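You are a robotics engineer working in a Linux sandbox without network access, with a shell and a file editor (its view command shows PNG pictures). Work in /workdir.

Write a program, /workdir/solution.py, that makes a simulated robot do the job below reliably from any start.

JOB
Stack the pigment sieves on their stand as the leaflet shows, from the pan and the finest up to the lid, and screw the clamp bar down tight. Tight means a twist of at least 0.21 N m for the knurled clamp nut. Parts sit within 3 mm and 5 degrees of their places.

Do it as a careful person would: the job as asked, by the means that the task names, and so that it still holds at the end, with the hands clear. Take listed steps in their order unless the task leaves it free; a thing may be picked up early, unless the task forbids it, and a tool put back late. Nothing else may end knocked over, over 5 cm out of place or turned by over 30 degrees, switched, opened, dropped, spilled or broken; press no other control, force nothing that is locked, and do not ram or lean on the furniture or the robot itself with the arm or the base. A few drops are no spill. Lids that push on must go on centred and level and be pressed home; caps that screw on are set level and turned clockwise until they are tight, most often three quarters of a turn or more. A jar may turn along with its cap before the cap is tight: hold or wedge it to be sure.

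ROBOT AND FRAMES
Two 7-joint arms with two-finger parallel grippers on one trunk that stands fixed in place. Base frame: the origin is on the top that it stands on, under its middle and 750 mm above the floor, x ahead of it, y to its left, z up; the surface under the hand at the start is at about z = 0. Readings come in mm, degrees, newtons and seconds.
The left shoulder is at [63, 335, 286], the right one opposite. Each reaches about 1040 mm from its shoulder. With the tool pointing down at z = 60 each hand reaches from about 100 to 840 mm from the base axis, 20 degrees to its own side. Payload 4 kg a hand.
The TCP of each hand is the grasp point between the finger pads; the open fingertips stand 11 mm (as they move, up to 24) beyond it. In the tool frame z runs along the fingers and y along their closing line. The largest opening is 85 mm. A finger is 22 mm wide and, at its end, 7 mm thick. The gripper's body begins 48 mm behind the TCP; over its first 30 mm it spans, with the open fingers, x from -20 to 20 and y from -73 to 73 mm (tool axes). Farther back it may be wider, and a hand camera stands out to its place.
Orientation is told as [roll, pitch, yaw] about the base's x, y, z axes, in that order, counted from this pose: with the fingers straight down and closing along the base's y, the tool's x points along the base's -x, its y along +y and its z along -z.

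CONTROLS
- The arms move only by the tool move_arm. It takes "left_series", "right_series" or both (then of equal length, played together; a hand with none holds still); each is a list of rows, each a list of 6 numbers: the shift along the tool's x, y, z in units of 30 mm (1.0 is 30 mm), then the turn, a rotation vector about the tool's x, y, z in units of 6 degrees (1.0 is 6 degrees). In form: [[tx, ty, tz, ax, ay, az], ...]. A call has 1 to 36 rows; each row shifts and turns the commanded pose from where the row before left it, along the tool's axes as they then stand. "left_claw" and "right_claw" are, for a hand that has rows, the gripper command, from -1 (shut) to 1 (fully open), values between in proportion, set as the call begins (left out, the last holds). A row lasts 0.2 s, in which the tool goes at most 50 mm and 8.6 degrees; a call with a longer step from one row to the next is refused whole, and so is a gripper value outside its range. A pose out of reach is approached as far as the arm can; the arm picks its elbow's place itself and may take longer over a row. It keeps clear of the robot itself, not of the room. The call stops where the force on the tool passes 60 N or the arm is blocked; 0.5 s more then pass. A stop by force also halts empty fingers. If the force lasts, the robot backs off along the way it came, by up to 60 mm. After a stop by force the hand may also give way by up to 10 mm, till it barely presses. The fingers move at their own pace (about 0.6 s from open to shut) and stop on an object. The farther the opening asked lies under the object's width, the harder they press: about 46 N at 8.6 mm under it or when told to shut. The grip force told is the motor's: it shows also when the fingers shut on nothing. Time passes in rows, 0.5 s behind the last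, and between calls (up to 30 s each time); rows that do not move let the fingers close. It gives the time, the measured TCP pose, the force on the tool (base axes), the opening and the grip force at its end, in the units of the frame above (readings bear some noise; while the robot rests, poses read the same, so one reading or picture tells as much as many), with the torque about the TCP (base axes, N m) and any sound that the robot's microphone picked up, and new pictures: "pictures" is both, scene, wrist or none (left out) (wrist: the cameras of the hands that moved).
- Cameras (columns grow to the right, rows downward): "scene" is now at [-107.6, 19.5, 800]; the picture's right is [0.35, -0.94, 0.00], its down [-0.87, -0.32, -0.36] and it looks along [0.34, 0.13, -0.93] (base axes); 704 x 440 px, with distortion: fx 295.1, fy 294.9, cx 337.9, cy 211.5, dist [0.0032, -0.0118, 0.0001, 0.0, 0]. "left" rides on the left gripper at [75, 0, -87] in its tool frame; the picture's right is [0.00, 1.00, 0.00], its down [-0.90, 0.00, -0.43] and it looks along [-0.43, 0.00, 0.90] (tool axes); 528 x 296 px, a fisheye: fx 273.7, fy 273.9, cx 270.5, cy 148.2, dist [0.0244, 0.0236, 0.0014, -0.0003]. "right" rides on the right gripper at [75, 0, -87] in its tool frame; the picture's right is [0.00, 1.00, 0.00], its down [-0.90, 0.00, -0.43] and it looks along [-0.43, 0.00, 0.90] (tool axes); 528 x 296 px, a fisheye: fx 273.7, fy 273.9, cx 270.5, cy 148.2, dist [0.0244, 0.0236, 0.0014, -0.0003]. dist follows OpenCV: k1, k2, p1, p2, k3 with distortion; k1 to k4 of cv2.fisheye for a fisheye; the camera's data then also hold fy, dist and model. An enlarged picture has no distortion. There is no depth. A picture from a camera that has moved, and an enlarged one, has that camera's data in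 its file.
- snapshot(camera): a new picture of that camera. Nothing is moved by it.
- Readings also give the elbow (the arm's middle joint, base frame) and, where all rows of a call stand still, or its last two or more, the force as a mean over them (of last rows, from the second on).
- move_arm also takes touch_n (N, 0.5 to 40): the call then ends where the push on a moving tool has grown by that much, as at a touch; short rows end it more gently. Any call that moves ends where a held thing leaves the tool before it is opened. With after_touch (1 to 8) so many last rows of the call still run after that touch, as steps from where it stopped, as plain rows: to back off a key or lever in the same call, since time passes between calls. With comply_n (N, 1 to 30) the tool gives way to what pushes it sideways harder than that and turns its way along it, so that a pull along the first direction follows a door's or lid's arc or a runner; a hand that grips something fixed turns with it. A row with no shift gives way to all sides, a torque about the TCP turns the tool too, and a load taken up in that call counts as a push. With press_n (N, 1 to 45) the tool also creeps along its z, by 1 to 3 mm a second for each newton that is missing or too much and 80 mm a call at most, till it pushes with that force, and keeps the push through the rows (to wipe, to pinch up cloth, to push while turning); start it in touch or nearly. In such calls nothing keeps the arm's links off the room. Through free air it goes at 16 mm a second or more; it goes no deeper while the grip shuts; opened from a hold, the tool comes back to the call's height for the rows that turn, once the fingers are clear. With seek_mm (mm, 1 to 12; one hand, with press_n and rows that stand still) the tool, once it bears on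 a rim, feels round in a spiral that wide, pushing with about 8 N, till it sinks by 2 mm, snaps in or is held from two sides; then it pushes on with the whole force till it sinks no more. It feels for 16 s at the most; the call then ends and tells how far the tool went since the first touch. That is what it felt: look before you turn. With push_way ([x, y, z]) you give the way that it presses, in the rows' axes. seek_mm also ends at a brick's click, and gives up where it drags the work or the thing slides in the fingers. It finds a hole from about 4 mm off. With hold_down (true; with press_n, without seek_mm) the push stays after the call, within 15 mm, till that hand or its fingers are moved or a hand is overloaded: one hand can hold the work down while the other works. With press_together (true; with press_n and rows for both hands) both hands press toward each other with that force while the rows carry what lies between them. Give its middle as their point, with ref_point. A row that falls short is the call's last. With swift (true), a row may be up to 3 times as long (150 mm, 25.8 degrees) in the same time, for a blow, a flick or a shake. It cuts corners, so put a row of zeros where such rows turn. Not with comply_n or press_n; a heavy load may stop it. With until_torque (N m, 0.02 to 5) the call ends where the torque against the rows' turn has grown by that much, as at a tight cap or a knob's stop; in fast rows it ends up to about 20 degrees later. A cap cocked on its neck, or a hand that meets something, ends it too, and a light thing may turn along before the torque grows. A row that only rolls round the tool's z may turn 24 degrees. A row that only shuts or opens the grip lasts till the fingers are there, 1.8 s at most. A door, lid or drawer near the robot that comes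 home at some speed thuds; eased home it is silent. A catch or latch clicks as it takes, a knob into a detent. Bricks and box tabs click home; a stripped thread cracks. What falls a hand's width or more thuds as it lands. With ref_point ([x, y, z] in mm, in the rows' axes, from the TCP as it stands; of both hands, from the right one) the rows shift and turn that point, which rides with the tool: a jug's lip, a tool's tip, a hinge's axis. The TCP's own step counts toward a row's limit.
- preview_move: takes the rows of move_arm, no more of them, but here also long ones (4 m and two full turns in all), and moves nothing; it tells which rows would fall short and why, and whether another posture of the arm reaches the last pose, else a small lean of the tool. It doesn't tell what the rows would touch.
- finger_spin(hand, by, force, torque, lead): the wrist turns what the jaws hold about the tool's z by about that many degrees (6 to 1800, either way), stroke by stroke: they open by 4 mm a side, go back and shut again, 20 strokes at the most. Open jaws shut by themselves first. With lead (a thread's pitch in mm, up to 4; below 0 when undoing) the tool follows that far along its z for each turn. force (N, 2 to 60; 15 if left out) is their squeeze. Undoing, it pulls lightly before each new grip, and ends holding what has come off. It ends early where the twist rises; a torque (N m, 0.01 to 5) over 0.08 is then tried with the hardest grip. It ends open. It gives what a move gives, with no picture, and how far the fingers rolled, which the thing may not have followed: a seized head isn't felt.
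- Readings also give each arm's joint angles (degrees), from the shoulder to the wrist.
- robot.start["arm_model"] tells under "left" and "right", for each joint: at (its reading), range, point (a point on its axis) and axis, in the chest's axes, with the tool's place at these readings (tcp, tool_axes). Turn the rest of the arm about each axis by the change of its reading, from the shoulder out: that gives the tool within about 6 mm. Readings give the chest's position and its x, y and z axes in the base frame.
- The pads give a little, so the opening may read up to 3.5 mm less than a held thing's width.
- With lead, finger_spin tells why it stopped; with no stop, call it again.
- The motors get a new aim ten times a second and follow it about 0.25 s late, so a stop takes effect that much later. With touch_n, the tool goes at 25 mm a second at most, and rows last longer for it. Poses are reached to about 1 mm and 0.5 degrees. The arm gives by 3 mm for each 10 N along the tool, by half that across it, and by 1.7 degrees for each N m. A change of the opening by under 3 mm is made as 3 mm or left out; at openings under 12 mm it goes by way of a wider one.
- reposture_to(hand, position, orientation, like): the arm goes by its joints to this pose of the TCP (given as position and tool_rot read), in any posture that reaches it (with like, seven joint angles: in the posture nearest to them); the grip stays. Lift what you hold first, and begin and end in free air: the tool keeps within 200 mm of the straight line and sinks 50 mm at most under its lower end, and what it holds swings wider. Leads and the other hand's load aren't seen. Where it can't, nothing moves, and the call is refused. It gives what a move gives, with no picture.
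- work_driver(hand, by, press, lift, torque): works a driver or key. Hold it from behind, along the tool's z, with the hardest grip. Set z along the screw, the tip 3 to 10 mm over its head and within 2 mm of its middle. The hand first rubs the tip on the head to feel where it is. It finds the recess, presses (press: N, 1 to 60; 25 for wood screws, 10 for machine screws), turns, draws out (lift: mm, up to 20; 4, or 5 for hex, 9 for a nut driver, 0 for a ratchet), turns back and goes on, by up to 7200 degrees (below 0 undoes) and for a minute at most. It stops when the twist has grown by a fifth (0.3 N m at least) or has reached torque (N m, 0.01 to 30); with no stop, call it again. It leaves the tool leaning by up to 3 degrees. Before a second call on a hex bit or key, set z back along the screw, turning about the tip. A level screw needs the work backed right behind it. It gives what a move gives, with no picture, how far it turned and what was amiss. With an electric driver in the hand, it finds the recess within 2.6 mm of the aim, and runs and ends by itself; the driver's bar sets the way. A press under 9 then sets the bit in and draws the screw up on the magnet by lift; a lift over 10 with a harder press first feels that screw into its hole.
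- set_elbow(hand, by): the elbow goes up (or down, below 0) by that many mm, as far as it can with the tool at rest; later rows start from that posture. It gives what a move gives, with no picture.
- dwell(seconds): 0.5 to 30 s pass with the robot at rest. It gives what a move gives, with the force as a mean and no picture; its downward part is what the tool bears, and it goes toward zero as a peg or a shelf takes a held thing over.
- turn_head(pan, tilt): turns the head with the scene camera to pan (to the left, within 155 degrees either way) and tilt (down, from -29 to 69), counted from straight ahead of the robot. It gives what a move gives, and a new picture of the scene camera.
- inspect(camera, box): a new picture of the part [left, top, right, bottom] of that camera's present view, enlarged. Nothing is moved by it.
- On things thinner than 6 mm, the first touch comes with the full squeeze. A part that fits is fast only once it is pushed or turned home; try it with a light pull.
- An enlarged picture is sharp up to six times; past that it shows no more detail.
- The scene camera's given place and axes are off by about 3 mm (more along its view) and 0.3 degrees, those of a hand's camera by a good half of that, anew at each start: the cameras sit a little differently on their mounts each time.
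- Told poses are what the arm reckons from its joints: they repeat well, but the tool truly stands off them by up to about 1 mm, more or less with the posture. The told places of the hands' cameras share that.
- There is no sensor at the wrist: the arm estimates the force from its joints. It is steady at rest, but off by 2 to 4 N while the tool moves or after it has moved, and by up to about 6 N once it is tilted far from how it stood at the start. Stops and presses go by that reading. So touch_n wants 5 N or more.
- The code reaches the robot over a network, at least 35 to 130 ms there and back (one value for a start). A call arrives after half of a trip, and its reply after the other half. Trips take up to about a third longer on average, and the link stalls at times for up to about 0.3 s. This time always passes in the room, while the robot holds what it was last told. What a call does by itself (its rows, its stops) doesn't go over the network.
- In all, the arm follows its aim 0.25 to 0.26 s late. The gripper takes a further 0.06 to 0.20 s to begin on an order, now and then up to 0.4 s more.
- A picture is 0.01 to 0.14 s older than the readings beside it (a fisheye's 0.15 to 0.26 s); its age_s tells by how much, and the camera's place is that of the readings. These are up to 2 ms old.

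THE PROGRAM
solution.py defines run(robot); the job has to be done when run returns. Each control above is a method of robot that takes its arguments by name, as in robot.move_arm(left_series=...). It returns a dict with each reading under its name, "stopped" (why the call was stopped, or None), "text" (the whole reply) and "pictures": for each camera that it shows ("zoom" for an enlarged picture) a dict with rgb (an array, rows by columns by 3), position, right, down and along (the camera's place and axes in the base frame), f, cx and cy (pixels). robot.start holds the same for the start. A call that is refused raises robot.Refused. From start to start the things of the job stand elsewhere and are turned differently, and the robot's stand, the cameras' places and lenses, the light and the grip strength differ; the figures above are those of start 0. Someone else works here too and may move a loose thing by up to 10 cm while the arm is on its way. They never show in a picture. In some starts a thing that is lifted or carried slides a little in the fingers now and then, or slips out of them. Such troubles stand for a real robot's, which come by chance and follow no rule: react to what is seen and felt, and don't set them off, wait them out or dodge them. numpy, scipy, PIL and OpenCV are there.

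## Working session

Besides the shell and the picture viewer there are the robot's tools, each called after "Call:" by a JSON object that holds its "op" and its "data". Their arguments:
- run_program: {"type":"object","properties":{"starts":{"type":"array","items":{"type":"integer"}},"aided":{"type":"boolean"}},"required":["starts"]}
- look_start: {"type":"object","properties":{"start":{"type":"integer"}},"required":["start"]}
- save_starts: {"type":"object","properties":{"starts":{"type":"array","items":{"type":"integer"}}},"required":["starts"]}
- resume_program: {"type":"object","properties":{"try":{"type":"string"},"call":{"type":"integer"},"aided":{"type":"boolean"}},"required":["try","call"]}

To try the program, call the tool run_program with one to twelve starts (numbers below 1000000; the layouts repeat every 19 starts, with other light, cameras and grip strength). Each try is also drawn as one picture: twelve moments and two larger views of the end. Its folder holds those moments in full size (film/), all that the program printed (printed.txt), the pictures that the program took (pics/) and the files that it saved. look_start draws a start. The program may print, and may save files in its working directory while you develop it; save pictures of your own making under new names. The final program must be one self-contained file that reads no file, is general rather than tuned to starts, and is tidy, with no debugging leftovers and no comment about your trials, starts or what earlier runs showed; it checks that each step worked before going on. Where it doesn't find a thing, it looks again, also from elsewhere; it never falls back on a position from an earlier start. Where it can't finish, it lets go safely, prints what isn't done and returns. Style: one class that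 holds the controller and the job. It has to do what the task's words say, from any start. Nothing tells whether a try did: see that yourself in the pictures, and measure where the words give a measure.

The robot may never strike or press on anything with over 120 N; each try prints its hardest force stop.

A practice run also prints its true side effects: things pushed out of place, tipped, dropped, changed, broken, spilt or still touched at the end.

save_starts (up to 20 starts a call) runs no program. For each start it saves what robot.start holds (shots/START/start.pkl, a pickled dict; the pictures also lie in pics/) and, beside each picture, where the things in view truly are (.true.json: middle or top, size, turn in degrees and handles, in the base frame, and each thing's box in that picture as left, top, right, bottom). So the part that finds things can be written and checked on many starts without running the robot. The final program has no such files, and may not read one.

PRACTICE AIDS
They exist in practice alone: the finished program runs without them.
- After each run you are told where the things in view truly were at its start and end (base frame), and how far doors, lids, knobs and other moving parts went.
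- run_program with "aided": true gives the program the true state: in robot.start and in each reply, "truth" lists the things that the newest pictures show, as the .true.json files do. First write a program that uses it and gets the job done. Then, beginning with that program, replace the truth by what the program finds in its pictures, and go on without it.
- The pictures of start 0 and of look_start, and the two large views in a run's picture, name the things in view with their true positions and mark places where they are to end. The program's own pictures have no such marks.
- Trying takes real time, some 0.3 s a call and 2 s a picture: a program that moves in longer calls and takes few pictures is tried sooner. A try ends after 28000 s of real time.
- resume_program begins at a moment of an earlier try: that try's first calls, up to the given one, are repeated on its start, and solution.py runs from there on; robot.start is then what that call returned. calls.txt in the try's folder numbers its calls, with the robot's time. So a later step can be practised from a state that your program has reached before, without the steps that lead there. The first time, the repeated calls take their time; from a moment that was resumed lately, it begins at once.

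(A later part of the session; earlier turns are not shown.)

```bash
cd /workdir && ls && ls src dev runs && cat dev/cfg.json && cat src/a_head.py src/b_geom.py
```

```text
dev
pics
runs
shots
solution.py
src
src_v1
start0
v
dev:
__pycache__
brief.py
build.py
cfg.json
collect.py
core.py
dims.py
ed.py
mk.sh
nospin.py
replay.py
sheet.py
side.py
trace.py
vis.py
xlib.py

runs:
002_start1
003_start1
004_start1
005_start1
006_start12
007_start12
008_start12
009_start12
010_start19
010_start20
010_start21
010_start22
010_start23
010_start24
010_start25
010_start26
010_start27
010_start28
011_start19
013_start31
014_start31
015_start31
015_start38
016_start39
016_start40
016_start41
016_start42
016_start43
016_start44
016_start45
016_start46
016_start47
017_start44
018_start40
018_start43
018_start47
018_start48
018_start49
018_start51
018_start52
018_start53
018_start54
018_start55
018_start56

src:
a_head.py
b_geom.py
c_vision.py
d_robot.py
{"hook":"nospin.py"}
"""Stack the pigment sieves on their stand and screw the clamp bar down.

Lengths are in mm and angles in degrees. A pose is a 4 x 4 matrix in the base frame. A shape is
a tuple of tubes and boxes, and a body is a pair of a shape and a pose. The same shapes serve to
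find things by their edges in the pictures and to keep the hands clear of them.
"""
from collections import namedtuple
from functools import lru_cache
from types import SimpleNamespace

import cv2
import numpy as np
from scipy.ndimage import map_coordinates, maximum_filter
from scipy.optimize import least_squares
from scipy.spatial.transform import Rotation

# ------------------------------------------------------------------------------------ shapes

Solid = namedtuple("Solid", "round a b low high x y")
Fit = namedtuple("Fit", "score pose")


def tube(outer, inner, low, high, x=0.0, y=0.0):
    return Solid(True, outer, inner, low, high, x, y)


def box(half_x, half_y, low, high, x=0.0, y=0.0):
    return Solid(False, half_x, half_y, low, high, x, y)


POST_X = 60.0
SIEVE = (tube(27, 24.4, -7.6, 14), tube(24.2, 0, -12, -7.6))
PAN = (tube(27, 24.5, -9.5, 16), tube(24.2, 0, -14, -9.3))
LID = (tube(11.8, 0, -2.5, 10.4), tube(27, 0, -4.8, -2.5), tube(24, 0, -9.7, -4.8))
BAR = (box(75.7, 11.8, -5.8, 6), tube(4.55, 0, 6, 6, -POST_X), tube(4.55, 0, 6, 6, POST_X))
NUT = (tube(13.8, 4.2, -3, 7), tube(8, 4.2, -7, -3))
STAND = (tube(31.2, 24.9, 25, 31),
         tube(6.5, 0, 25, 184, -POST_X), tube(6.5, 0, 25, 184, POST_X),
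         tube(4, 0, 184, 208, -POST_X), tube(4, 0, 184, 208, POST_X))
PLATE = (box(85, 55, 11, 25),)
BOARD = (box(360, 150, 0, 11),)
LEAFLET = (box(210, 96, 0, 2), box(210, 1, 2, 265, 0, -93))
LEAFLET_LEAN = np.array([[1, 0, 0, 0], [0, 1, 0.577, 0], [0, 0, 1, 0], [0, 0, 0, 1]])
TABLE = (box(2000, 2000, -100, 0),)
CLUTTER = (box(2000, 2000, -100, 45),)

# A tint is a hue, how far the hue may be off, and the least and most saturation.
STEEL = (0, 180, 0.0, 0.28)
BRASS = (39, 11, 0.5, 1.0)
SIEVE_TINTS = {"blue 45": (227, 20, 0.3, 1.0), "green 63": (118, 35, 0.28, 1.0),
               "yellow 90": (46, 12, 0.47, 1.0), "orange 125": (20, 10, 0.5, 1.0),
               "red 180": (1, 11, 0.4, 1.0)}


def make_parts():
    """The parts in the leaflet's order.

    Each has its height, the place of its middle on the stand, how far above that place it first
    meets the stand, and a grip for when it is upright and one for when it is overturned. A grip is
    the width between the fingers and how deep they reach down the sides.
    """
    def part(name, shape, tint, height, seat, entry, *grips):
        return SimpleNamespace(name=name, shape=shape, tint=tint, height=height, seat=seat,
                               entry=entry, grips=grips, width=grips[0][0], depth=grips[0][1],
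                               opening=85, pose=None, seated=False, needs_turning=shape is NUT,
                               may_be_toppled=False, wrong_spots=[], steps=0)

    return ([part("pan", PAN, STEEL, 32, shift(z=40.8), 6, (54, 14), (54, 17))]
            + [part(f"{name} um sieve", SIEVE, tint, 28, shift(z=64.7 + 21.9 * level), 6, (54, 13), (54, 17))
               for level, (name, tint) in enumerate(SIEVE_TINTS.items())]
            + [part("lid", LID, STEEL, 22, shift(z=171.3), 6, (24, 10), (54, 15)),
               part("clamp bar", BAR, STEEL, 12, shift(z=190), 26, (24, 8.5), (24, 8.5))]
            + [part(f"{name} clamp nut", NUT, BRASS, 14, shift(x=x, z=210), 7, (28, 9), (28, 11))
               for name, x in (("first", -POST_X), ("second", POST_X))])


def tip_of(gap):
    """How far the fingertips stand beyond the TCP at this opening."""
    return np.sqrt(57.15 ** 2 - (gap / 2 - 5.1) ** 2) - 32.2


def finger_shape(gap):
    half, tip = round(gap) / 2, tip_of(round(gap))
    spread = (64 - 0.78 * half) / 2
    return tuple(solid for side in (-1, 1) for solid in (
        box(11, 3.75, tip - 38, tip, y=side * (half + 3.75)),
        box(11, 7.25, tip - 50, tip - 8, y=side * (half + 7.25)),
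        box(14, spread, -92, tip - 40, y=side * (half + 2 + spread))))


WRIST_SHAPE = (box(20, 43, -100, -45), tube(37.5, 0, -190, -100), tube(48, 0, -350, -190),
               box(12.5, 17, -117, -80, x=-42.5), box(31, 13, -112, -80, x=67),
               box(21, 46, -160, -138, x=58))

# ---------------------------------------------------------------------------------- geometry


def shift(x=0.0, y=0.0, z=0.0):
    pose = np.eye(4)
    pose[:3, 3] = x, y, z
    return pose


def turn(x=0.0, y=0.0, z=0.0):
    """The turn by this rotation vector."""
    pose = np.eye(4)
    pose[:3, :3] = Rotation.from_rotvec([x, y, z], degrees=True).as_matrix()
    return pose


def inverse(pose):
    return np.linalg.inv(pose)


def apply(pose, points):
    return np.asarray(points, float) @ pose[:3, :3].T + pose[:3, 3]


def moved_to(pose, position):
    return shift(*(position - pose[:3, 3])) @ pose


def rotation_vector(pose):
    return Rotation.from_matrix(pose[:3, :3]).as_rotvec(degrees=True)


def tilt_of(pose):
    """The angle between a pose's z and the z of the frame that it is given in."""
    return np.degrees(np.arccos(np.clip(pose[2, 2], -1, 1)))


def heading(vector):
    return np.degrees(np.arctan2(vector[1], vector[0]))


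def levelled(pose):
    return shift(*pose[:2, 3]) @ turn(z=heading(pose[:, 0]))


def wrapped(angle):
    return (angle + 180) % 360 - 180


def hidden(points, eye, body, margin):
    """Which points the body, grown by the margin, hides from the eye."""
    shape, pose = body
    back = inverse(pose)
    origin = apply(back, eye)
    rays = apply(back, points) - origin
    rays[np.abs(rays) < 1e-6] = 1e-6
    hit = np.zeros(len(points), bool)
    for solid in shape:
        centre = np.array([solid.x, solid.y, (solid.low + solid.high) / 2]) - origin
        half = np.array([solid.a, solid.a if solid.round else solid.b,
                         (solid.high - solid.low) / 2]) + margin
        middle, spread = centre / rays, half / np.abs(rays)
        enter = np.maximum((middle - spread).max(1), 0)
        leave = np.minimum((middle + spread).min(1), 1)
        through = enter < leave
        if solid.round:
            flat = rays[:, :2]
            nearest = np.clip(flat @ centre[:2] / (flat ** 2).sum(1), enter, leave)
            radii = np.linalg.norm(np.stack([nearest, enter, leave])[..., None] * flat - centre[:2],
                                   axis=2)
            through &= (radii[0] < solid.a + margin) & (radii.max(0) > solid.b - margin * (solid.b > 0))
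        hit |= through
    return hit


def segment(start, end, step):
    """Points along a straight edge, each with the edge's direction."""
    start, way = np.array(start, float), np.subtract(end, start)
    length = np.linalg.norm(way)
    count = int(round(length / step))
    shares = (np.arange(count)[:, None] + 0.5) / max(count, 1)
    return np.hstack([start + shares * way, np.tile(way / max(length, 1e-9), (count, 1))])


@lru_cache(maxsize=None)
def creases(shape, step):
    """Points along the rims and edges of a shape, each with the edge's direction."""
    edges = []
    for solid in shape:
        centre = np.array([solid.x, solid.y, 0, 0, 0, 0])
        for z in (solid.low, solid.high):
            if solid.round:
                for radius in filter(None, (solid.a, solid.b)):
                    angles = np.linspace(0, 2 * np.pi, max(12, int(6.3 * radius / step)), False)
                    cos, sin = np.cos(angles), np.sin(angles)
                    edges.append(centre + np.c_[radius * cos, radius * sin, z + 0 * cos,
                                                -sin, cos, 0 * cos])
            else:
                corners = [(solid.a, solid.b), (-solid.a, solid.b), (-solid.a, -solid.b),
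                           (solid.a, -solid.b)]
                for this, other in zip(corners, corners[1:] + corners[:1]):
                    edges.append(centre + segment((*this, z), (*other, z), step))
                    edges.append(centre + segment((*this, solid.low), (*this, z), step))
    return np.vstack(edges)


def outline(body, eye, step):
    """Points and directions of the edges and contours that a body shows to the eye."""
    shape, pose = body
    local_eye = apply(inverse(pose), eye)
    edges = [creases(shape, step)]
    for solid in shape:
        toward = local_eye[:2] - (solid.x, solid.y)
        distance = np.linalg.norm(toward)
        if solid.round and distance > solid.a:
            for side in (-1, 1):
                angle = np.arctan2(toward[1], toward[0]) + side * np.arccos(solid.a / distance)
                spot = solid.x + solid.a * np.cos(angle), solid.y + solid.a * np.sin(angle)
                pace = step / np.sin(np.arctan2(distance, abs(local_eye[2] - solid.high)))
                edges.append(segment((*spot, solid.low), (*spot, solid.high), pace))
    edges = np.vstack(edges)
    points = apply(pose, edges[:, :3])
    shown = ~hidden(points, eye, body, -0.1)
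    return points[shown], edges[shown, 3:] @ pose[:3, :3].T


def distance_to(body, points):
    """How far the nearest point is from a body's filled solids; below 0 where it is inside."""
    shape, pose = body
    local = apply(inverse(pose), points)
    nearest = np.inf
    for solid in shape:
        x, y = np.abs(local[..., 0] - solid.x), np.abs(local[..., 1] - solid.y)
        across = np.hypot(x, y) - solid.a if solid.round else np.maximum(x - solid.a, y - solid.b)
        along = np.maximum(solid.low - local[..., 2], local[..., 2] - solid.high)
        apart = np.where((across > 0) & (along > 0), np.hypot(across, along), np.maximum(across, along))
        nearest = min(nearest, apart.min())
    return nearest


@lru_cache(maxsize=None)
def skin(shape):
    """Points all over the faces of a shape, close enough that no post slips between them."""
    points = []
    for solid in shape:
        levels = np.linspace(solid.low, solid.high, 2 + int((solid.high - solid.low) / 12))
        half_y = solid.a if solid.round else solid.b
        x, y = (grid.ravel() for grid in np.meshgrid(np.linspace(-1, 1, 2 + int(solid.a / 5)),
                                                     np.linspace(-1, 1, 2 + int(half_y / 5))))
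        ring = np.maximum(np.abs(x), np.abs(y))
        squeeze = ring / (np.hypot(x, y) + 1e-9) if solid.round else 1
        flat = np.c_[solid.x + solid.a * x * squeeze, solid.y + half_y * y * squeeze]
        for z in levels:
            layer = flat if z in (solid.low, solid.high) else flat[ring > 0.999]
            points.append(np.c_[layer, np.full(len(layer), z)])
    return np.vstack(points)


def clearances(points, poses, obstacles):
    """For each obstacle, how near these points come to it as they ride through the poses."""
    swept = np.vstack([apply(pose, points) for pose in poses])
    return np.array([distance_to(body, swept) for body in obstacles])


def stacked(parts):
    """The stand with these parts in their places, as one shape."""
    return STAND + tuple(solid._replace(low=solid.low + part.seat[2, 3],
                                        high=solid.high + part.seat[2, 3],
                                        x=solid.x + part.seat[0, 3])
                         for part in parts for solid in part.shape)


def overlap(body, other):
    return min(distance_to(body, other[1][:3, 3]), distance_to(other, body[1][:3, 3])) < 6


# ------------------------------------------------------------------------------- tool poses

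DOWN = turn(y=180)
WRIST = (0, 0, -309.5)


def lean_and_yaw(pose):
    """A tool pose's turn, as a turn about the vertical and then a lean (a rotation vector)."""
    axis = np.cross((0, 0, 1), -pose[:3, 2])
    lean = axis / (np.linalg.norm(axis) + 1e-12) * tilt_of(pose @ DOWN)
    return lean, heading((turn(*-lean) @ pose @ DOWN)[:, 0])


def bearing(shoulder, pose):
    return heading(apply(pose, WRIST) - shoulder)


def twist_of(shoulder, pose):
    """How far the wrist is rolled from its middle, where the camera points away from the shoulder."""
    return wrapped(lean_and_yaw(pose)[1] - 180 - bearing(shoulder, pose))


def in_reach(shoulder, pose, spare=0.0):
    return 264 + spare < np.linalg.norm(apply(pose, WRIST) - shoulder) < 724 - spare


def between(shoulder, start, goal, shares):
    """Tool poses on the straight way to the goal, rolling the way that the wrist allows."""
    (lean, yaw), goal_lean = lean_and_yaw(start), lean_and_yaw(goal)[0]
    roll = (twist_of(shoulder, goal) - twist_of(shoulder, start)
            + wrapped(bearing(shoulder, goal) - bearing(shoulder, start)))
    return [shift(*(start + share * (goal - start))[:3, 3]) @ turn(*(lean + share * (goal_lean - lean)))
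            @ turn(z=yaw + share * roll) @ DOWN for share in shares]


def way(shoulder, start, goal, stride, swing=7.5):
    """The poses from start to goal, no more than a stride and a swing apart."""
    nudged = between(shoulder, start, goal, [0.01])[0]
    angle = 100 * np.linalg.norm(rotation_vector(inverse(start) @ nudged))
    count = int(max(np.linalg.norm((goal - start)[:3, 3]) / stride, angle / swing)) + 1
    return between(shoulder, start, goal, np.linspace(0, 1, count + 1))


def rows_through(poses):
    steps = [inverse(here) @ there for here, there in zip(poses, poses[1:])]
    return [np.r_[step[:3, 3] / 30, rotation_vector(step) / 6].tolist() for step in steps]


def grasp_pose(part, end, pitch):
    """The tool's pose as it grips a part from its end, pitched about the line between the fingers.

    The pads take the part nearer to their lower corner the more they are pitched. A part that lies
    on its side is gripped a little under its axis.
    """
    sin, cos = np.abs([np.sin(np.radians(pitch)), np.cos(np.radians(pitch))])
    pitched = DOWN @ turn(y=-pitch)
    if tilt_of(end) > 55:
        corner = 7 * np.clip(-(end @ pitched)[2, 0] / 0.6, -1, 1)
        depth, beyond = part.depth / 2, part.depth / 2 * cos + 5 * sin
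    else:
        corner = 8 * np.clip(pitch / 40, -1, 1)
        depth, beyond = part.depth - (11 - abs(corner)) * sin, 0
    return end @ shift(z=part.height / 2 - depth) @ pitched @ shift(-corner, 0, beyond - tip_of(part.width))


def pitch_in(held):
    """How far a held part is turned from upright, about the line between the fingers."""
    return np.degrees(np.arctan2(-held[0, 2], -held[2, 2]))


def aligned(part, pose, seat):
    """The part's pose on the seat that takes the least turning from this pose."""
    yaw = lean_and_yaw(inverse(seat) @ pose @ DOWN)[1]
    return seat @ turn(z=180 * round(yaw / 180) if part.shape is BAR else yaw)


def sits_on(part, pose, seat):
    error = inverse(seat) @ pose
    height, tilt = (4, 12) if part.shape is NUT else (2.4, 4)
    askew = part.shape is BAR and abs(error[1, 0]) > 0.05
    return np.hypot(*error[:2, 3]) < 2.8 and abs(error[2, 3]) < height and tilt_of(error) < tilt and not askew
```

```bash
cd /workdir && cat src/c_vision.py
```

```text
# ------------------------------------------------------------------------------------ vision


def camera_pose(picture):
    pose = shift(*picture["position"])
    axes = np.column_stack([picture["right"], picture["down"], picture["along"]])
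    pose[:3, :3] = Rotation.from_matrix(axes).as_matrix()
    return pose


def make_view(picture, correction=np.eye(4), grey=128.0):
    """An enlarged picture with its camera, whose pose is corrected and whose grey is known."""
    pose = camera_pose(picture) @ correction
    return SimpleNamespace(rgb=np.asarray(picture["rgb"], np.float32), pose=pose, eye=pose[:3, 3],
                           back=inverse(pose), f=picture["f"], grey=grey, fields={},
                           middle=np.array([picture["cx"], picture["cy"]]))


def project(view, points):
    local = apply(view.back, points)
    return view.middle + view.f * local[..., :2] / np.maximum(local[..., 2:], 1)


def lift(view, pixels, height):
    """Where the rays through these pixels meet a level plane."""
    rays = np.c_[(pixels - view.middle) / view.f, np.ones(len(pixels))] @ view.pose[:3, :3].T
    return view.eye + rays * (height - view.eye[2]) / np.minimum(rays[:, 2:], -1e-3)


def pixels_per_mm(view, point):
    return view.f / max(apply(view.back, point)[2], 1)


def in_picture(view, pixels):
    return np.all((pixels > 2) & (pixels < np.array(view.rgb.shape[1::-1]) - 3), axis=-1)


def edge_field(view, blur):
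    """Each pixel's edge as a complex number: its contrast squared, at twice its angle."""
    blur = max(1.0, round(2 * blur) / 2)
    if blur not in view.fields:
        tones = cv2.GaussianBlur(np.log(view.rgb + 20), (0, 0), blur)
        down, right = np.gradient(tones, axis=(0, 1))
        field = ((right + 1j * down) ** 2).mean(2) * blur ** 2
        field[[0, -1]] = field[:, [0, -1]] = 0
        view.fields[blur] = field / (np.abs(field) + 0.012 ** 2), field
    return view.fields[blur]


def image_edges(view, body, step, screens):
    """The edge points of a body that no screen hides, their pixels and their normals there."""
    points, ways = outline(body, view.eye, step)
    for screen in screens:
        shown = ~hidden(points, view.eye, screen, 0.5)
        points, ways = points[shown], ways[shown]
    pixels = project(view, points)
    along = project(view, points + 0.1 * ways) - pixels
    normals = along[:, ::-1] * (1, -1) / (np.linalg.norm(along, axis=1, keepdims=True) + 1e-9)
    return points, pixels, normals


def slide(view, body, reach, pace, screens):
    """Slides a body level by up to the reach, to where its edges agree best with the picture."""
    pose = body[1]
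    scale = pixels_per_mm(view, pose[:3, 3])
    pace = max(pace, 1.2 / scale)
    field = edge_field(view, 0.7 * pace * scale)[0]
    points, pixels, normals = image_edges(view, body, 3 * pace, screens)
    steps = pace * np.arange(-(reach // pace), reach // pace + 1)
    moves = np.stack(np.meshgrid(steps, steps), -1).reshape(-1, 2)
    rates = np.stack([project(view, points + axis) - pixels for axis in np.eye(3)[:2]])
    columns, rows = (np.clip(pixels[:, k] + 0.5 + moves @ rates[..., k], 0, size - 1).astype(int)
                     for k, size in enumerate(field.shape[::-1]))
    expected = ((normals[:, 0] - 1j * normals[:, 1]) ** 2).astype(np.complex64)
    scores = (field[rows, columns] @ expected).real / max(len(pixels), 20)
    best = np.argmax(scores)
    return Fit(scores[best], shift(*moves[best]) @ pose)


def edge_offsets(view, pixels, normals, window, blur):
    """How far along each normal the picture has an edge, and how sure that is."""
    soft, field = edge_field(view, blur)
    steps = np.linspace(-2.5, 2.5, 31) * window
    spots = (pixels[:, None] + steps[:, None] * normals[:, None]).T[::-1]
    expected = (normals[:, 0] - 1j * normals[:, 1]) ** 2
    profile = (map_coordinates(field, spots, order=1) * expected).real.T
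    strength = (map_coordinates(soft, spots, order=1) * expected).real.T[:, 1:-1]
    before, here, after = profile[:, :-2], profile[:, 1:-1], profile[:, 2:]
    peak = (here > before) & (here >= after) & (strength > 0)
    bend = np.minimum(before - 2 * here + after, -1e-12)
    places = steps[1:-1] + np.clip(0.5 * (before - after) / bend, -1, 1) * (steps[1] - steps[0])
    weights = peak * strength ** 2 * np.exp(-0.5 * (places / window) ** 2)
    return (weights * places).sum(1) / (weights.sum(1) + 1e-9), weights.max(1)


def refine(view, body, slack, screens=(), windows=(1.5, 0.8, 0.4)):
    """Fits a body's pose to the edges in a picture.

    The slack tells how far the pose may be off along and about the body's own axes, the windows
    how far from its edges the picture is searched, round by round.
    """
    shape, pose = body
    axes = np.kron(np.eye(2), pose[:3, :3])
    stiffness = inverse(axes @ np.diag(np.square(slack)) @ axes.T)
    scale = pixels_per_mm(view, pose[:3, 3])
    travelled, sure = np.zeros(6), np.zeros(1)
    for window in np.repeat(windows, 3):
        window = max(window * scale, 1.0)
        points, pixels, normals = image_edges(view, (shape, pose), 2.0, screens)
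        shown = in_picture(view, pixels)
        if shown.sum() < 20:
            return Fit(0.0, pose)
        points, pixels, normals = points[shown], pixels[shown], normals[shown]
        offsets, sure = edge_offsets(view, pixels, normals, window, window / 3)
        pull = np.stack([((project(view, points + axis) - pixels) * normals).sum(1)
                         for axis in np.eye(3)], 1)
        jacobian = np.c_[pull, np.radians(np.cross(points - pose[:3, 3], pull))]
        weighted = jacobian.T * sure / (1.5 * window) ** 2
        step = np.linalg.solve(weighted @ jacobian + stiffness,
                               weighted @ offsets - stiffness @ travelled)
        travelled += step
        pose = moved_to(turn(*step[3:]) @ pose, pose[:3, 3] + step[:3])
    return Fit(sure.mean(), pose)


def search(view, shape, poses, reach, slack, screens=(), pace=1.5, tries=4):
    """The best fit of a shape, begun from the first pose and the most promising of the others."""
    first, *others = (slide(view, (shape, pose), reach, pace, screens) for pose in poses)
    rough = [first] + sorted(others, key=lambda fit: -fit.score)[:tries]
    windows = pace * np.array([1, 0.55, 0.3])
    return max((refine(view, (shape, fit.pose), slack, screens, windows)
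                for fit in rough if fit.score > 0.35),
               key=lambda fit: fit.score, default=Fit(0.0, first.pose))


def busy_spots(view, centre):
    """Places on the table where edges of all directions crowd together, as they do on a part."""
    scale = pixels_per_mm(view, centre)
    field = edge_field(view, scale)[0]
    total, real, imaginary = (cv2.GaussianBlur(layer, (0, 0), 14 * scale)
                              for layer in (np.abs(field), field.real, field.imag))
    busy = total - np.hypot(real, imaginary)
    peaks = (busy == maximum_filter(busy, 3 + int(22 * scale))) & (busy > 0.08)
    return lift(view, np.argwhere(peaks)[:, ::-1], 20.0)


def colours_at(view, points):
    pixels = project(view, points)
    columns, rows = np.rint(pixels[in_picture(view, pixels)]).astype(int).T
    return view.rgb[rows, columns]


def level_patch(centre, radius):
    steps = np.linspace(-radius, radius, 41)
    return centre + np.stack(np.meshgrid(steps, steps, [0.0]), -1).reshape(-1, 3)


def board_grey(view, board):
    """The board's colour in this picture, which tells the camera's cast."""
    return np.median(colours_at(view, apply(board, level_patch((0, 0, 11), 130))), axis=0)


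def tint_share(view, points, tint):
    """The share of these points at which the picture shows the tint, leaving out any glare."""
    colours = colours_at(view, points)
    colours = colours[colours.max(1, initial=0) < 245]
    if not len(colours):
        return 0.0
    hue, saturation, _ = cv2.cvtColor(np.float32([colours / view.grey]), cv2.COLOR_RGB2HSV)[0].T
    return np.mean((np.abs(wrapped(hue - tint[0])) <= tint[1])
                   & (saturation >= tint[2]) & (saturation <= tint[3]))


def fit_part(view, part, poses, reach, slack, screens, tries=4):
    """The best fit of a part, marked down where it is mostly hidden or the picture lacks its tint."""
    score, pose = search(view, part.shape, poses, reach, slack, screens, tries=tries)
    patch = level_patch(pose[:3, 3], 1.6 * part.shape[0].a)
    patch = patch[hidden(2 * patch - view.eye, view.eye, (part.shape[:1], pose), -0.6)]
    shown = in_picture(view, project(view, patch))
    for screen in screens:
        shown &= ~hidden(patch, view.eye, screen, 0.5)
    return Fit(score * min(1.0, shown.sum() / max(0.4 * len(patch), 1))
               * min(1.0, tint_share(view, patch[shown], part.tint) / 0.6), pose)


def leanings(*tilts):
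    """The upright pose and, for each of these tilts, poses that lean so in all directions."""
    poses = [np.eye(4)]
    for tilt in tilts:
        count = max(1, int(round(24 * np.sin(np.radians(tilt)) ** 0.8)))
        poses += [turn(z=360 * k / count) @ turn(x=tilt) for k in range(count)]
    return poses


def resting_poses(shape, spot, toppled):
    """The ways in which a part may lie at a busy spot; a bar has one of its holes there."""
    if shape is BAR:
        turns = [turn(z=angle) @ shift(x=POST_X) for angle in range(0, 360, 5)]
    elif shape is NUT:
        turns = leanings(22, 45, 90, *[135, 160, 180] * toppled)
    else:
        turns = leanings(12, 24, *[40, 65, 90, 140, 160, 180] * toppled)
    corners = creases(shape, 6.0)[:, :3]
    return [shift(*spot[:2], spot[2] - apply(pose, corners)[:, 2].min()) @ pose for pose in turns]


def calibrate(sightings):
    """A hand camera's mounting error and the stand's pose, from the stand as seen in turned views.

    A sighting is the camera's given pose and the stand's pose as fitted with it.
    """
    marks = np.array([(x, 0, z) for x in (-POST_X, POST_X) for z in (30, 200)])
    first = sightings[0][1]

    def unpack(values):
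        return (shift(*values[:3]) @ turn(*values[3:6]),
                shift(*(first[:2, 3] + values[6:8])) @ turn(z=heading(first[:, 0]) + values[8]))

    def misfit(values):
        correction, stand = unpack(values)
        errors = [apply(camera @ correction @ inverse(camera) @ seen, marks) - apply(stand, marks)
                  for camera, seen in sightings]
        return np.r_[np.ravel(errors), values[:3] / 5, values[3:6] / 0.3]

    solution = least_squares(misfit, np.zeros(9))
    return unpack(solution.x)
```

```bash
cd /workdir && sed -n 1,420p src/d_robot.py
```

```text
# ------------------------------------------------------------------------- controller and job

SIDES = {"left": 1, "right": -1}
HOVER = 100.0
LIFT = 60.0
SEEN = 0.42
FLAT_SLACK = (20, 20, 0.5, 0.1, 0.1, 10)
LOOSE_SLACK = (8, 8, 4, 8, 8, 8)
STAND_SLACK = (2, 2, 1, 0.15, 0.15, 0.3)
NEAR, FAR = (520, 300), (760, 460)
PITCHES = (0, *(sign * size for size in (12, 20, 28, 36, 45, 50, 55, 70, 90, 110) for sign in (-1, 1)))
PROVEN_TWIST = 0.27


class SieveStacker:
    """Finds the parts, stacks them on the stand one by one and screws the nuts down."""

    def __init__(self, robot):
        self.robot = robot
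        self.state = robot.start
        self.parts = make_parts()
        self.stand = self.board = self.leaflet = None
        self.hand = None
        self.load = None
        self.parked = set()
        self.refused = []
        chest = np.array(robot.start["chest position"])
        self.shoulders = {hand: chest + (61, 335 * side, 0) for hand, side in SIDES.items()}
        self.cameras = {name: SimpleNamespace(lens=picture, correction=np.eye(4), grey=None)
                        for name, picture in robot.start["pictures"].items()}
        self.mounts = {hand: inverse(self.tool(hand)) @ camera_pose(self.cameras[hand].lens)
                       for hand in SIDES}

    # ---- readings and plain moves

    def tool(self, hand=None):
        hand = hand or self.hand
        pose = shift(*self.state[f"{hand}_position"])
        angles = self.state[f"{hand}_tool_rot"]
        pose[:3, :3] = Rotation.from_euler("xyz", angles, degrees=True).as_matrix()
        return pose @ DOWN

    def gap(self):
        return self.state[f"{self.hand}_finger_gap"]

    def send(self, rows, gap=None, **options):
        """Plays rows on the working hand and tells whether they ran to their end."""
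        if gap is not None:
            options[f"{self.hand}_claw"] = float(gap / 42.5 - 1)
        for first in range(0, len(rows), 36):
            options[f"{self.hand}_series"] = rows[first:first + 36]
            self.state = self.robot.move_arm(**options)
            if self.state["stopped"]:
                return False
        return True

    def grip(self, gap):
        self.send([[0.0] * 6], gap)

    def move(self, goal, stride=40.0, gap=None):
        """Goes straight to the goal, comes to rest and tells whether it arrived."""
        rows = rows_through(way(self.shoulders[self.hand], self.tool(), goal, stride))
        ran = self.send(rows + [[0.0] * 6], gap)
        return ran and np.linalg.norm((self.tool() - goal)[:3, 3]) < 6

    def feel(self, goal, force=8.0):
        """Creeps toward the goal till it touches something."""
        self.send(rows_through(way(self.shoulders[self.hand], self.tool(), goal, 2.0)), touch_n=force)

    def look(self, camera, points):
        """An enlarged view that takes in these points as far as the camera sees them."""
        data = self.cameras[camera]
        lens = data.lens
        pose = self.tool(camera) @ self.mounts[camera] if camera in SIDES else camera_pose(lens)
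        local = apply(inverse(pose), points)
        aside = np.linalg.norm(local[:, :2], axis=1, keepdims=True) + 1e-9
        angle = np.minimum(np.arctan2(aside, local[:, 2:]), 1.4)
        radius = angle if lens.get("model") == "fisheye" else np.tan(angle)
        pixels = (lens["cx"], lens["cy"]) + lens["f"] * radius * local[:, :2] / aside
        size = np.array(np.shape(lens["rgb"])[1::-1])
        low = np.clip(pixels.min(0), 0, size - 40)
        high = np.clip(pixels.max(0), low + 40, size)
        reply = self.robot.inspect(camera=camera, box=[int(edge) for edge in (*low, *high)])
        return make_view(reply["pictures"]["zoom"], data.correction, data.grey)

    def look_at(self, part, poses, margin):
        """The working hand's view of a part in these poses, with a margin round it."""
        corners = np.vstack([apply(pose, creases(part.shape, 6.0)[:, :3]) for pose in poses])
        spread = margin * np.vstack([np.eye(3), -np.eye(3)])
        return self.look(self.hand, (corners[:, None] + spread).reshape(-1, 3))

    # ---- the scene as it is known

    def column(self):
        return stacked(part for part in self.parts if part.seated), self.stand

    def fixtures(self):
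        return [self.column(), (PLATE, self.stand), (LEAFLET, self.leaflet)]

    def loose_bodies(self, but=None):
        return [(part.shape, part.pose) for part in self.parts
                if part.pose is not None and not part.seated and part is not but]

    def obstacles(self, but=None):
        return self.fixtures() + [(BOARD, self.board), (TABLE, np.eye(4))] + self.loose_bodies(but)

    def fingers(self):
        return finger_shape(self.gap()), self.tool()

    def rested(self, part, pose, view):
        """A fitted pose, drawn toward the camera as far as it has sunk into the board or table."""
        points = apply(pose, creases(part.shape, 6.0)[:, :3])
        over_board = np.all(np.abs(apply(inverse(self.board), points)[:, :2]) < (355, 145), axis=1)
        sunk = max(0.0, (BOARD[0].high * over_board - points[:, 2]).max())
        ray = view.eye - pose[:3, 3]
        return shift(*(ray * sunk / ray[2])) @ pose

    # ---- planning and travel

    def ranked(self, options, gap, retreats, obstacles, room=14.0, allowed=lambda pose: True):
        """The best of these (cost, hand, tool pose) that are in reach and free along the retreats."""
        points = skin(finger_shape(gap) + WRIST_SHAPE)
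        rated = []
        for cost, hand, pose in sorted(options, key=lambda option: option[0]):
            if len(rated) >= 4 and cost > sorted(entry[0] for entry in rated)[3]:
                break
            poses = retreats(pose)
            shoulder = self.shoulders[hand]
            if (abs(twist_of(shoulder, pose)) > 140 or not all(in_reach(shoulder, p) for p in poses)
                    or self.was_refused(hand, pose) or not allowed(pose)):
                continue
            free = clearances(points, poses, obstacles)
            if free.min() > 1.0:
                rated.append((cost + 0.3 * np.square(np.maximum(room - free, 0)).sum(), hand, pose))
        return [(hand, pose) for _, hand, pose in sorted(rated, key=lambda entry: entry[0])]

    def was_refused(self, hand, pose):
        """Whether this hand has already failed at much the same pose."""
        return any(hand == by and np.linalg.norm(apply(pose, WRIST) - apply(other, WRIST)) < 35
                   and pose[:3, 0] @ other[:3, 0] > 0.9 for by, other in self.refused)

    def strain(self, hand, pose):
        """What speaks against a tool pose for this arm."""
        shoulder = self.shoulders[hand]
        ahead, aside, _ = apply(pose, WRIST)
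        across = max(0.0, -SIDES[hand] * aside)
        return (12 * (twist_of(shoulder, pose) / 90) ** 2 + 6 * (tilt_of(pose @ DOWN) / 30) ** 2
                + 0.15 * across + max(0.0, across + 80 - ahead) + 10 * (not in_reach(shoulder, pose, 25)))

    def route(self, goal, gap):
        """Waypoints to the goal on the lowest way that keeps the hand and its load clear."""
        start, shoulder = self.tool(), self.shoulders[self.hand]
        points = skin(finger_shape(max(gap, self.gap())) + WRIST_SHAPE)
        if self.load:
            points = np.vstack([points, apply(self.load.held, skin(self.load.part.shape))])
        obstacles = [(STAND, self.stand), (LEAFLET, self.leaflet), (CLUTTER, np.eye(4)), self.column(),
                     *(body for body in self.loose_bodies() if body[1][2, 3] > CLUTTER[0].high)]

        def free(here, there):
            poses = way(shoulder, here, there, 20.0, 10.0)
            if not all(in_reach(shoulder, pose, -3) for pose in poses[1:]):
                return False
            if np.allclose(here[:2], there[:2], atol=1e-6):
                return there[2, 3] > here[2, 3] or clearances(points, poses, obstacles[:2]).min() > 1
            return clearances(points, poses, obstacles).min() > 16

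        for height in (0, 130, 170, 210, 250, 280, 310, 350, 400):
            for shares in ((0, 1), (0.35, 1), (0, 0.65), (0.35, 0.65)):
                over = [shift(z=max(0, height - pose[2, 3])) @ pose
                        for pose in between(shoulder, start, goal, shares)]
                legs = [(here, there) for here, there in zip([start] + over, over + [goal])
                        if not np.allclose(here, there, atol=1e-3)]
                if all(free(*leg) for leg in legs):
                    return [there for _, there in legs]
        return None

    def travel(self, goal, gap=None, onward=()):
        """Takes the working hand to the goal, provided that it can go on from there as given."""
        stops = self.route(goal, gap or 0)
        if stops is None:
            return False
        poses = [self.tool()]
        for stop in (*stops, *onward):
            poses += way(self.shoulders[self.hand], poses[-1], stop, 90.0, 25.0)[1:]
        preview = self.robot.preview_move(**{f"{self.hand}_series": rows_through(poses)[:36]})
        if "fall short" in preview["text"]:
            return False
        self.parked.discard(self.hand)
        return all(self.move(stop, 28.0 if stop is goal else 42.0, gap) for stop in stops)

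    def park(self, hand):
        """Takes an empty hand up and aside, out of the other's way and the head's view."""
        self.hand = hand
        if hand in self.parked:
            return
        goal = shift(380, 420 * SIDES[hand], 390) @ turn(z=180) @ DOWN
        if self.stand is None or not self.travel(goal):
            self.move(shift(z=max(0, 340 - self.tool()[2, 3])) @ self.tool())
            twist = -SIDES[hand] * self.state[f"{hand}_joint angles"][6]
            self.send([[0, 0, 0, 0, 0, twist / 144]] * 18)
            self.move(goal)
        self.parked.add(hand)

    def use(self, hand):
        self.park("left" if hand == "right" else "right")
        self.hand = hand

    def go_to_best(self, choices, approach, gap=None):
        """Travels to the approach pose of the first choice that works, and gives that choice."""
        for hand, pose in choices[:12]:
            if self.was_refused(hand, pose):
                continue
            self.use(hand)
            if self.travel(approach(pose), gap, [pose]):
                return pose
            if self.load and not self.gripping(self.load.part):
                return None
            self.refused.append((hand, pose))
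        return None

    # ---- finding things

    def head_view(self, pan=0, tilt=60):
        self.park("right")
        self.park("left")
        self.state = self.robot.turn_head(pan=pan, tilt=tilt)
        self.cameras["scene"].lens = self.state["pictures"]["scene"]

    def find_fixtures(self):
        """Finds the stand, the board under it and the leaflet in the head's view."""
        spots = [shift(x, y) for x in range(240, 730, 120) for y in range(-360, 361, 120)]
        for pan, tilt in ((0, 60), (25, 55), (-25, 55)):
            self.head_view(pan, tilt)
            view = self.look("scene", [(x, y, z) for x in (60, 800) for y in (-600, 600) for z in (0, 280)])
            stand = search(view, STAND + PLATE, [spot @ turn(z=angle) for spot in spots
                                                 for angle in range(0, 180, 6)], 62, FLAT_SLACK, pace=3.5)
            board = search(view, BOARD, [stand.pose], 45, FLAT_SLACK, pace=3.5)
            leaflet = search(view, LEAFLET, [stand.pose @ turn(z=side) @ shift(y=320) @ turn(z=angle)
                                             @ LEAFLET_LEAN for side in range(0, 360, 15)
                                             for angle in range(-30, 31, 2)], 66, FLAT_SLACK, pace=5, tries=8)
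            if min(stand.score, board.score, leaflet.score) > 0.4:
                self.stand, self.board, self.leaflet = levelled(stand.pose), levelled(board.pose), leaflet.pose
                self.cameras["scene"].grey = board_grey(view, self.board)
                return
        raise RuntimeError("the stand, its board and the leaflet were not found")

    def calibrate_hand(self, hand):
        """Looks at the stand with the hand turned three ways, to learn how its camera truly sits."""
        self.use(hand)
        shoulder, camera = self.shoulders[hand], self.cameras[hand]
        toward = (shoulder - self.stand[:3, 3]) * (1, 1, 0)
        spot = self.stand[:3, 3] + (0, 0, 270) + toward * max(0.0, 1 - 620 / np.linalg.norm(toward))
        sightings = []
        for twist in (-80, 80, 0):
            if not self.travel(shift(*spot) @ turn(z=heading(toward) + twist) @ DOWN, 85):
                continue
            view = self.look(hand, apply(self.stand, creases(STAND + PLATE, 6.0)[:, :3] * (1.3, 1.3, 1.05)))
            screens = [self.fingers()]
            rough = search(view, STAND + PLATE, [self.stand], 20, (8, 8, 5, 0.3, 0.3, 2), screens, 3.0)
            fit = refine(view, (STAND, rough.pose), (3, 3, 3, 0.3, 0.3, 0.5), screens)
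            if fit.score > SEEN:
                sightings.append((view.pose, fit.pose))
                camera.grey = board_grey(view, self.board)
        if len(sightings) < 2:
            raise RuntimeError(f"the {hand} hand's camera did not find the stand")
        camera.correction, stand = calibrate(sightings)
        mend = stand @ inverse(self.stand)
        self.stand, self.board, self.leaflet = stand, mend @ self.board, mend @ self.leaflet
        for part in self.parts:
            part.pose = None if part.pose is None else mend @ part.pose

    def likely_spots(self, view, area):
        """Where a view may show a part within this area of the board, each with the height under it."""
        middle = lift(view, np.array([view.rgb.shape[1::-1]]) / 2, 20.0)[0]
        spots = busy_spots(view, middle)
        near = np.all(np.abs(apply(inverse(self.board), spots)[:, :2]) < area, axis=1)
        spots = spots[near & ~hidden(spots, view.eye, (LEAFLET, self.leaflet), 8.0)]
        return [np.array([*spot[:2], 25 if distance_to((PLATE, self.stand), spot) < 0 else 7])
                for spot in spots]

    def perches(self, part):
        """The places on the stand where a dropped part may have come to rest."""
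        top = max(solid.high for solid in self.column()[0] if solid.x == 0)
        spots = [(0, 0, top - 5), (-POST_X, 0, 200), (POST_X, 0, 200)]
        return list(apply(self.stand, spots)) * part.may_be_toppled

    def identify(self, views, parts, screens=(), area=NEAR):
        """Gives each of these parts the pose at which it fits best, if it is in one of the views."""
        screens = [*self.fixtures(), *screens]
        found = []
        for view in views:
            spots, fits = self.likely_spots(view, area), {}
            for part in parts:
                for spot in spots + self.perches(part):
                    if (tint_share(view, level_patch(spot + (0, 0, 13), 30), part.tint) < 0.05
                            or any(np.linalg.norm(spot[:2] - wrong) < 25 for wrong in part.wrong_spots)):
                        continue
                    key = part.shape, part.tint, part.may_be_toppled, tuple(spot)
                    if key not in fits:
                        poses = resting_poses(part.shape, spot, part.may_be_toppled)
                        fits[key] = fit_part(view, part, poses, 24, LOOSE_SLACK, screens, 3)
                    score, pose = fits[key]
                    if score > SEEN and not any(self.cuts_into(body, pose) for body in self.fixtures()):
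                        doubt = 0.15 * (part.shape is NUT) + 0.12 * (tilt_of(pose) > 60)
                        found.append((score - doubt, part, self.rested(part, pose, view)))
        for part in parts:
            part.pose = None
        for _, part, pose in sorted(found, key=lambda entry: -entry[0]):
            if part.pose is None and not any(overlap((part.shape, pose), body)
                                             for body in self.loose_bodies()):
                part.pose = pose

    @staticmethod
    def cuts_into(body, pose):
        """Whether a part's middle lies in a body, other than on one of the studs."""
        return distance_to((tuple(solid for solid in body[0] if solid.a != 4), body[1]), pose[:3, 3]) < 2

    def survey(self, area=NEAR):
        """Looks with the head's camera for the parts whose places are not known."""
        self.head_view()
        middles = [(x, y) for x in ((-210, 210) if area is NEAR else (-480, 0, 480))
                   for y in ((0,) if area is NEAR else (-220, 220))]
        views = [self.look("scene", apply(self.board, [(x + dx, y + dy, z) for dx in (-260, 260)
                                                       for dy, z in ((-230, 20), (230, 20), (0, 230))]))
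                 for x, y in middles]
        self.identify(views, [part for part in self.parts if part.pose is None], area=area)

    def look_around(self, part, place):
        """Looks for a part all round a place, with the working hand's camera."""
        view = self.look(self.hand, level_patch(place, 150))
        self.identify([view], [part], [self.fingers()], FAR)
        return part.pose is not None

    def look_down(self, part, place):
        """Takes a hand over a place and looks for a part there."""
        options = [(hand, shift(*place) @ turn(z=yaw) @ turn(y=lean) @ DOWN @ shift(z=-230))
                   for yaw in range(0, 360, 30) for lean in (-25, 0, 25) for hand in SIDES]
        choices = self.ranked([(self.strain(*option), *option) for option in options], 85,
                              lambda pose: [pose], self.obstacles(), 30)
        return self.go_to_best(choices, lambda pose: pose, 85) is not None and self.look_around(part, place)

    def hunt(self, part):
        """Looks for a lost part: with the head, then with the hands from above, place by place."""
        places = apply(self.board, [(x, y, 20) for x in (-380, -130, 130, 380) for y in (-120, 120)])
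        places = sorted(places, key=lambda place: min(np.linalg.norm(place - shoulder)
                                                      for shoulder in self.shoulders.values()))
        for area in (NEAR, FAR):
            self.survey(area)
            if part.pose is not None or any(self.look_down(part, place) for place in places):
                return
            part.may_be_toppled, part.wrong_spots = True, []
            for other in self.parts:
                other.pose = other.pose if other.seated else None
        raise RuntimeError(f"the {part.name} was not found")

    def sight(self, part, reach):
        """Takes a close look at a loose part near where it is thought to be."""
        view = self.look_at(part, [part.pose], reach + 6)
        poses = [part.pose]
        if part.shape is BAR:
            poses += [part.pose @ turn(y=pitch, z=yaw) for pitch in (-8, 0, 8) for yaw in (-5, 0, 5)]
        else:
            poses += [part.pose @ pose for pose in leanings(10)]
            if reach > 10:
                lowest = apply(part.pose, creases(part.shape, 6.0)[:, :3])[:, 2].min()
                poses += resting_poses(part.shape, (*part.pose[:2, 3], lowest), part.may_be_toppled)
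        fit = fit_part(view, part, poses, reach, LOOSE_SLACK, [*self.fixtures(), self.fingers()], 6)
        if fit.score > SEEN:
            part.pose = self.rested(part, fit.pose, view)
        return fit.score > SEEN

    # ---- picking up and setting down

    def grasps(self, part, hands):
        """The ways to grip a part, the best first; straight along its axis wherever that works."""
        overturned = tilt_of(part.pose) > 125
        part.width, part.depth = part.grips[int(overturned)]
        end = part.pose @ DOWN if overturned else part.pose
        if part.shape is BAR:
            ends = [(45 * (aside != 0) + 0.2 * abs(aside), end @ turn(z=yaw) @ shift(x=aside))
                    for yaw in (0, 180) for aside in (0, -25, 25, -45, 45, -62, 62)]
        else:
            present = heading((inverse(end) @ self.tool())[:, 1]) - 90
            yaws = [present, *(heading(end[2, :2]) + np.arange(0, 360, 15))]
            ends = [(0, end @ turn(z=yaw)) for yaw in yaws]
        options = []
        for pitch in PITCHES:
            if overturned and part.shape is not BAR:
                awkward = 3 * abs(abs(pitch) - 55)
            else:
                awkward = 40 * (pitch != 0) + 0.6 * abs(pitch)
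            for cost, end in ends:
                pose = grasp_pose(part, end, pitch)
                if tilt_of(pose @ DOWN) < 57 and (abs(pitch) <= 55 or tilt_of(end) > 55):
                    staying = np.trace(pose[:3, :3].T @ self.tool()[:3, :3]) > 2.97
                    options += [(cost + awkward + self.strain(hand, pose) + 30 * abs(pose[2, 1])
                                 - 15 * (staying and hand == self.hand), hand, pose) for hand in hands]

        def retreats(pose):
            return [pose @ shift(z=-back) for back in (0, 25, 60, HOVER)] + [shift(z=LIFT) @ pose]

        for part.opening in (part.width + 16, part.width + 8):
            choices = self.ranked(options, part.opening, retreats, self.obstacles())
            if choices:
                break
        return choices

    def gripping(self, part):
        return part.width - 5 < self.gap() < part.width + 3

    def pick(self, part):
        """One go at picking a part up. It leaves the part in hand, or else better known, or lost."""
        expected = part.pose[:3, 3]
        choices = self.grasps(part, SIDES)
        if not choices:
            self.refused = []
            if not self.look_down(part, expected):
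                part.pose = None
```

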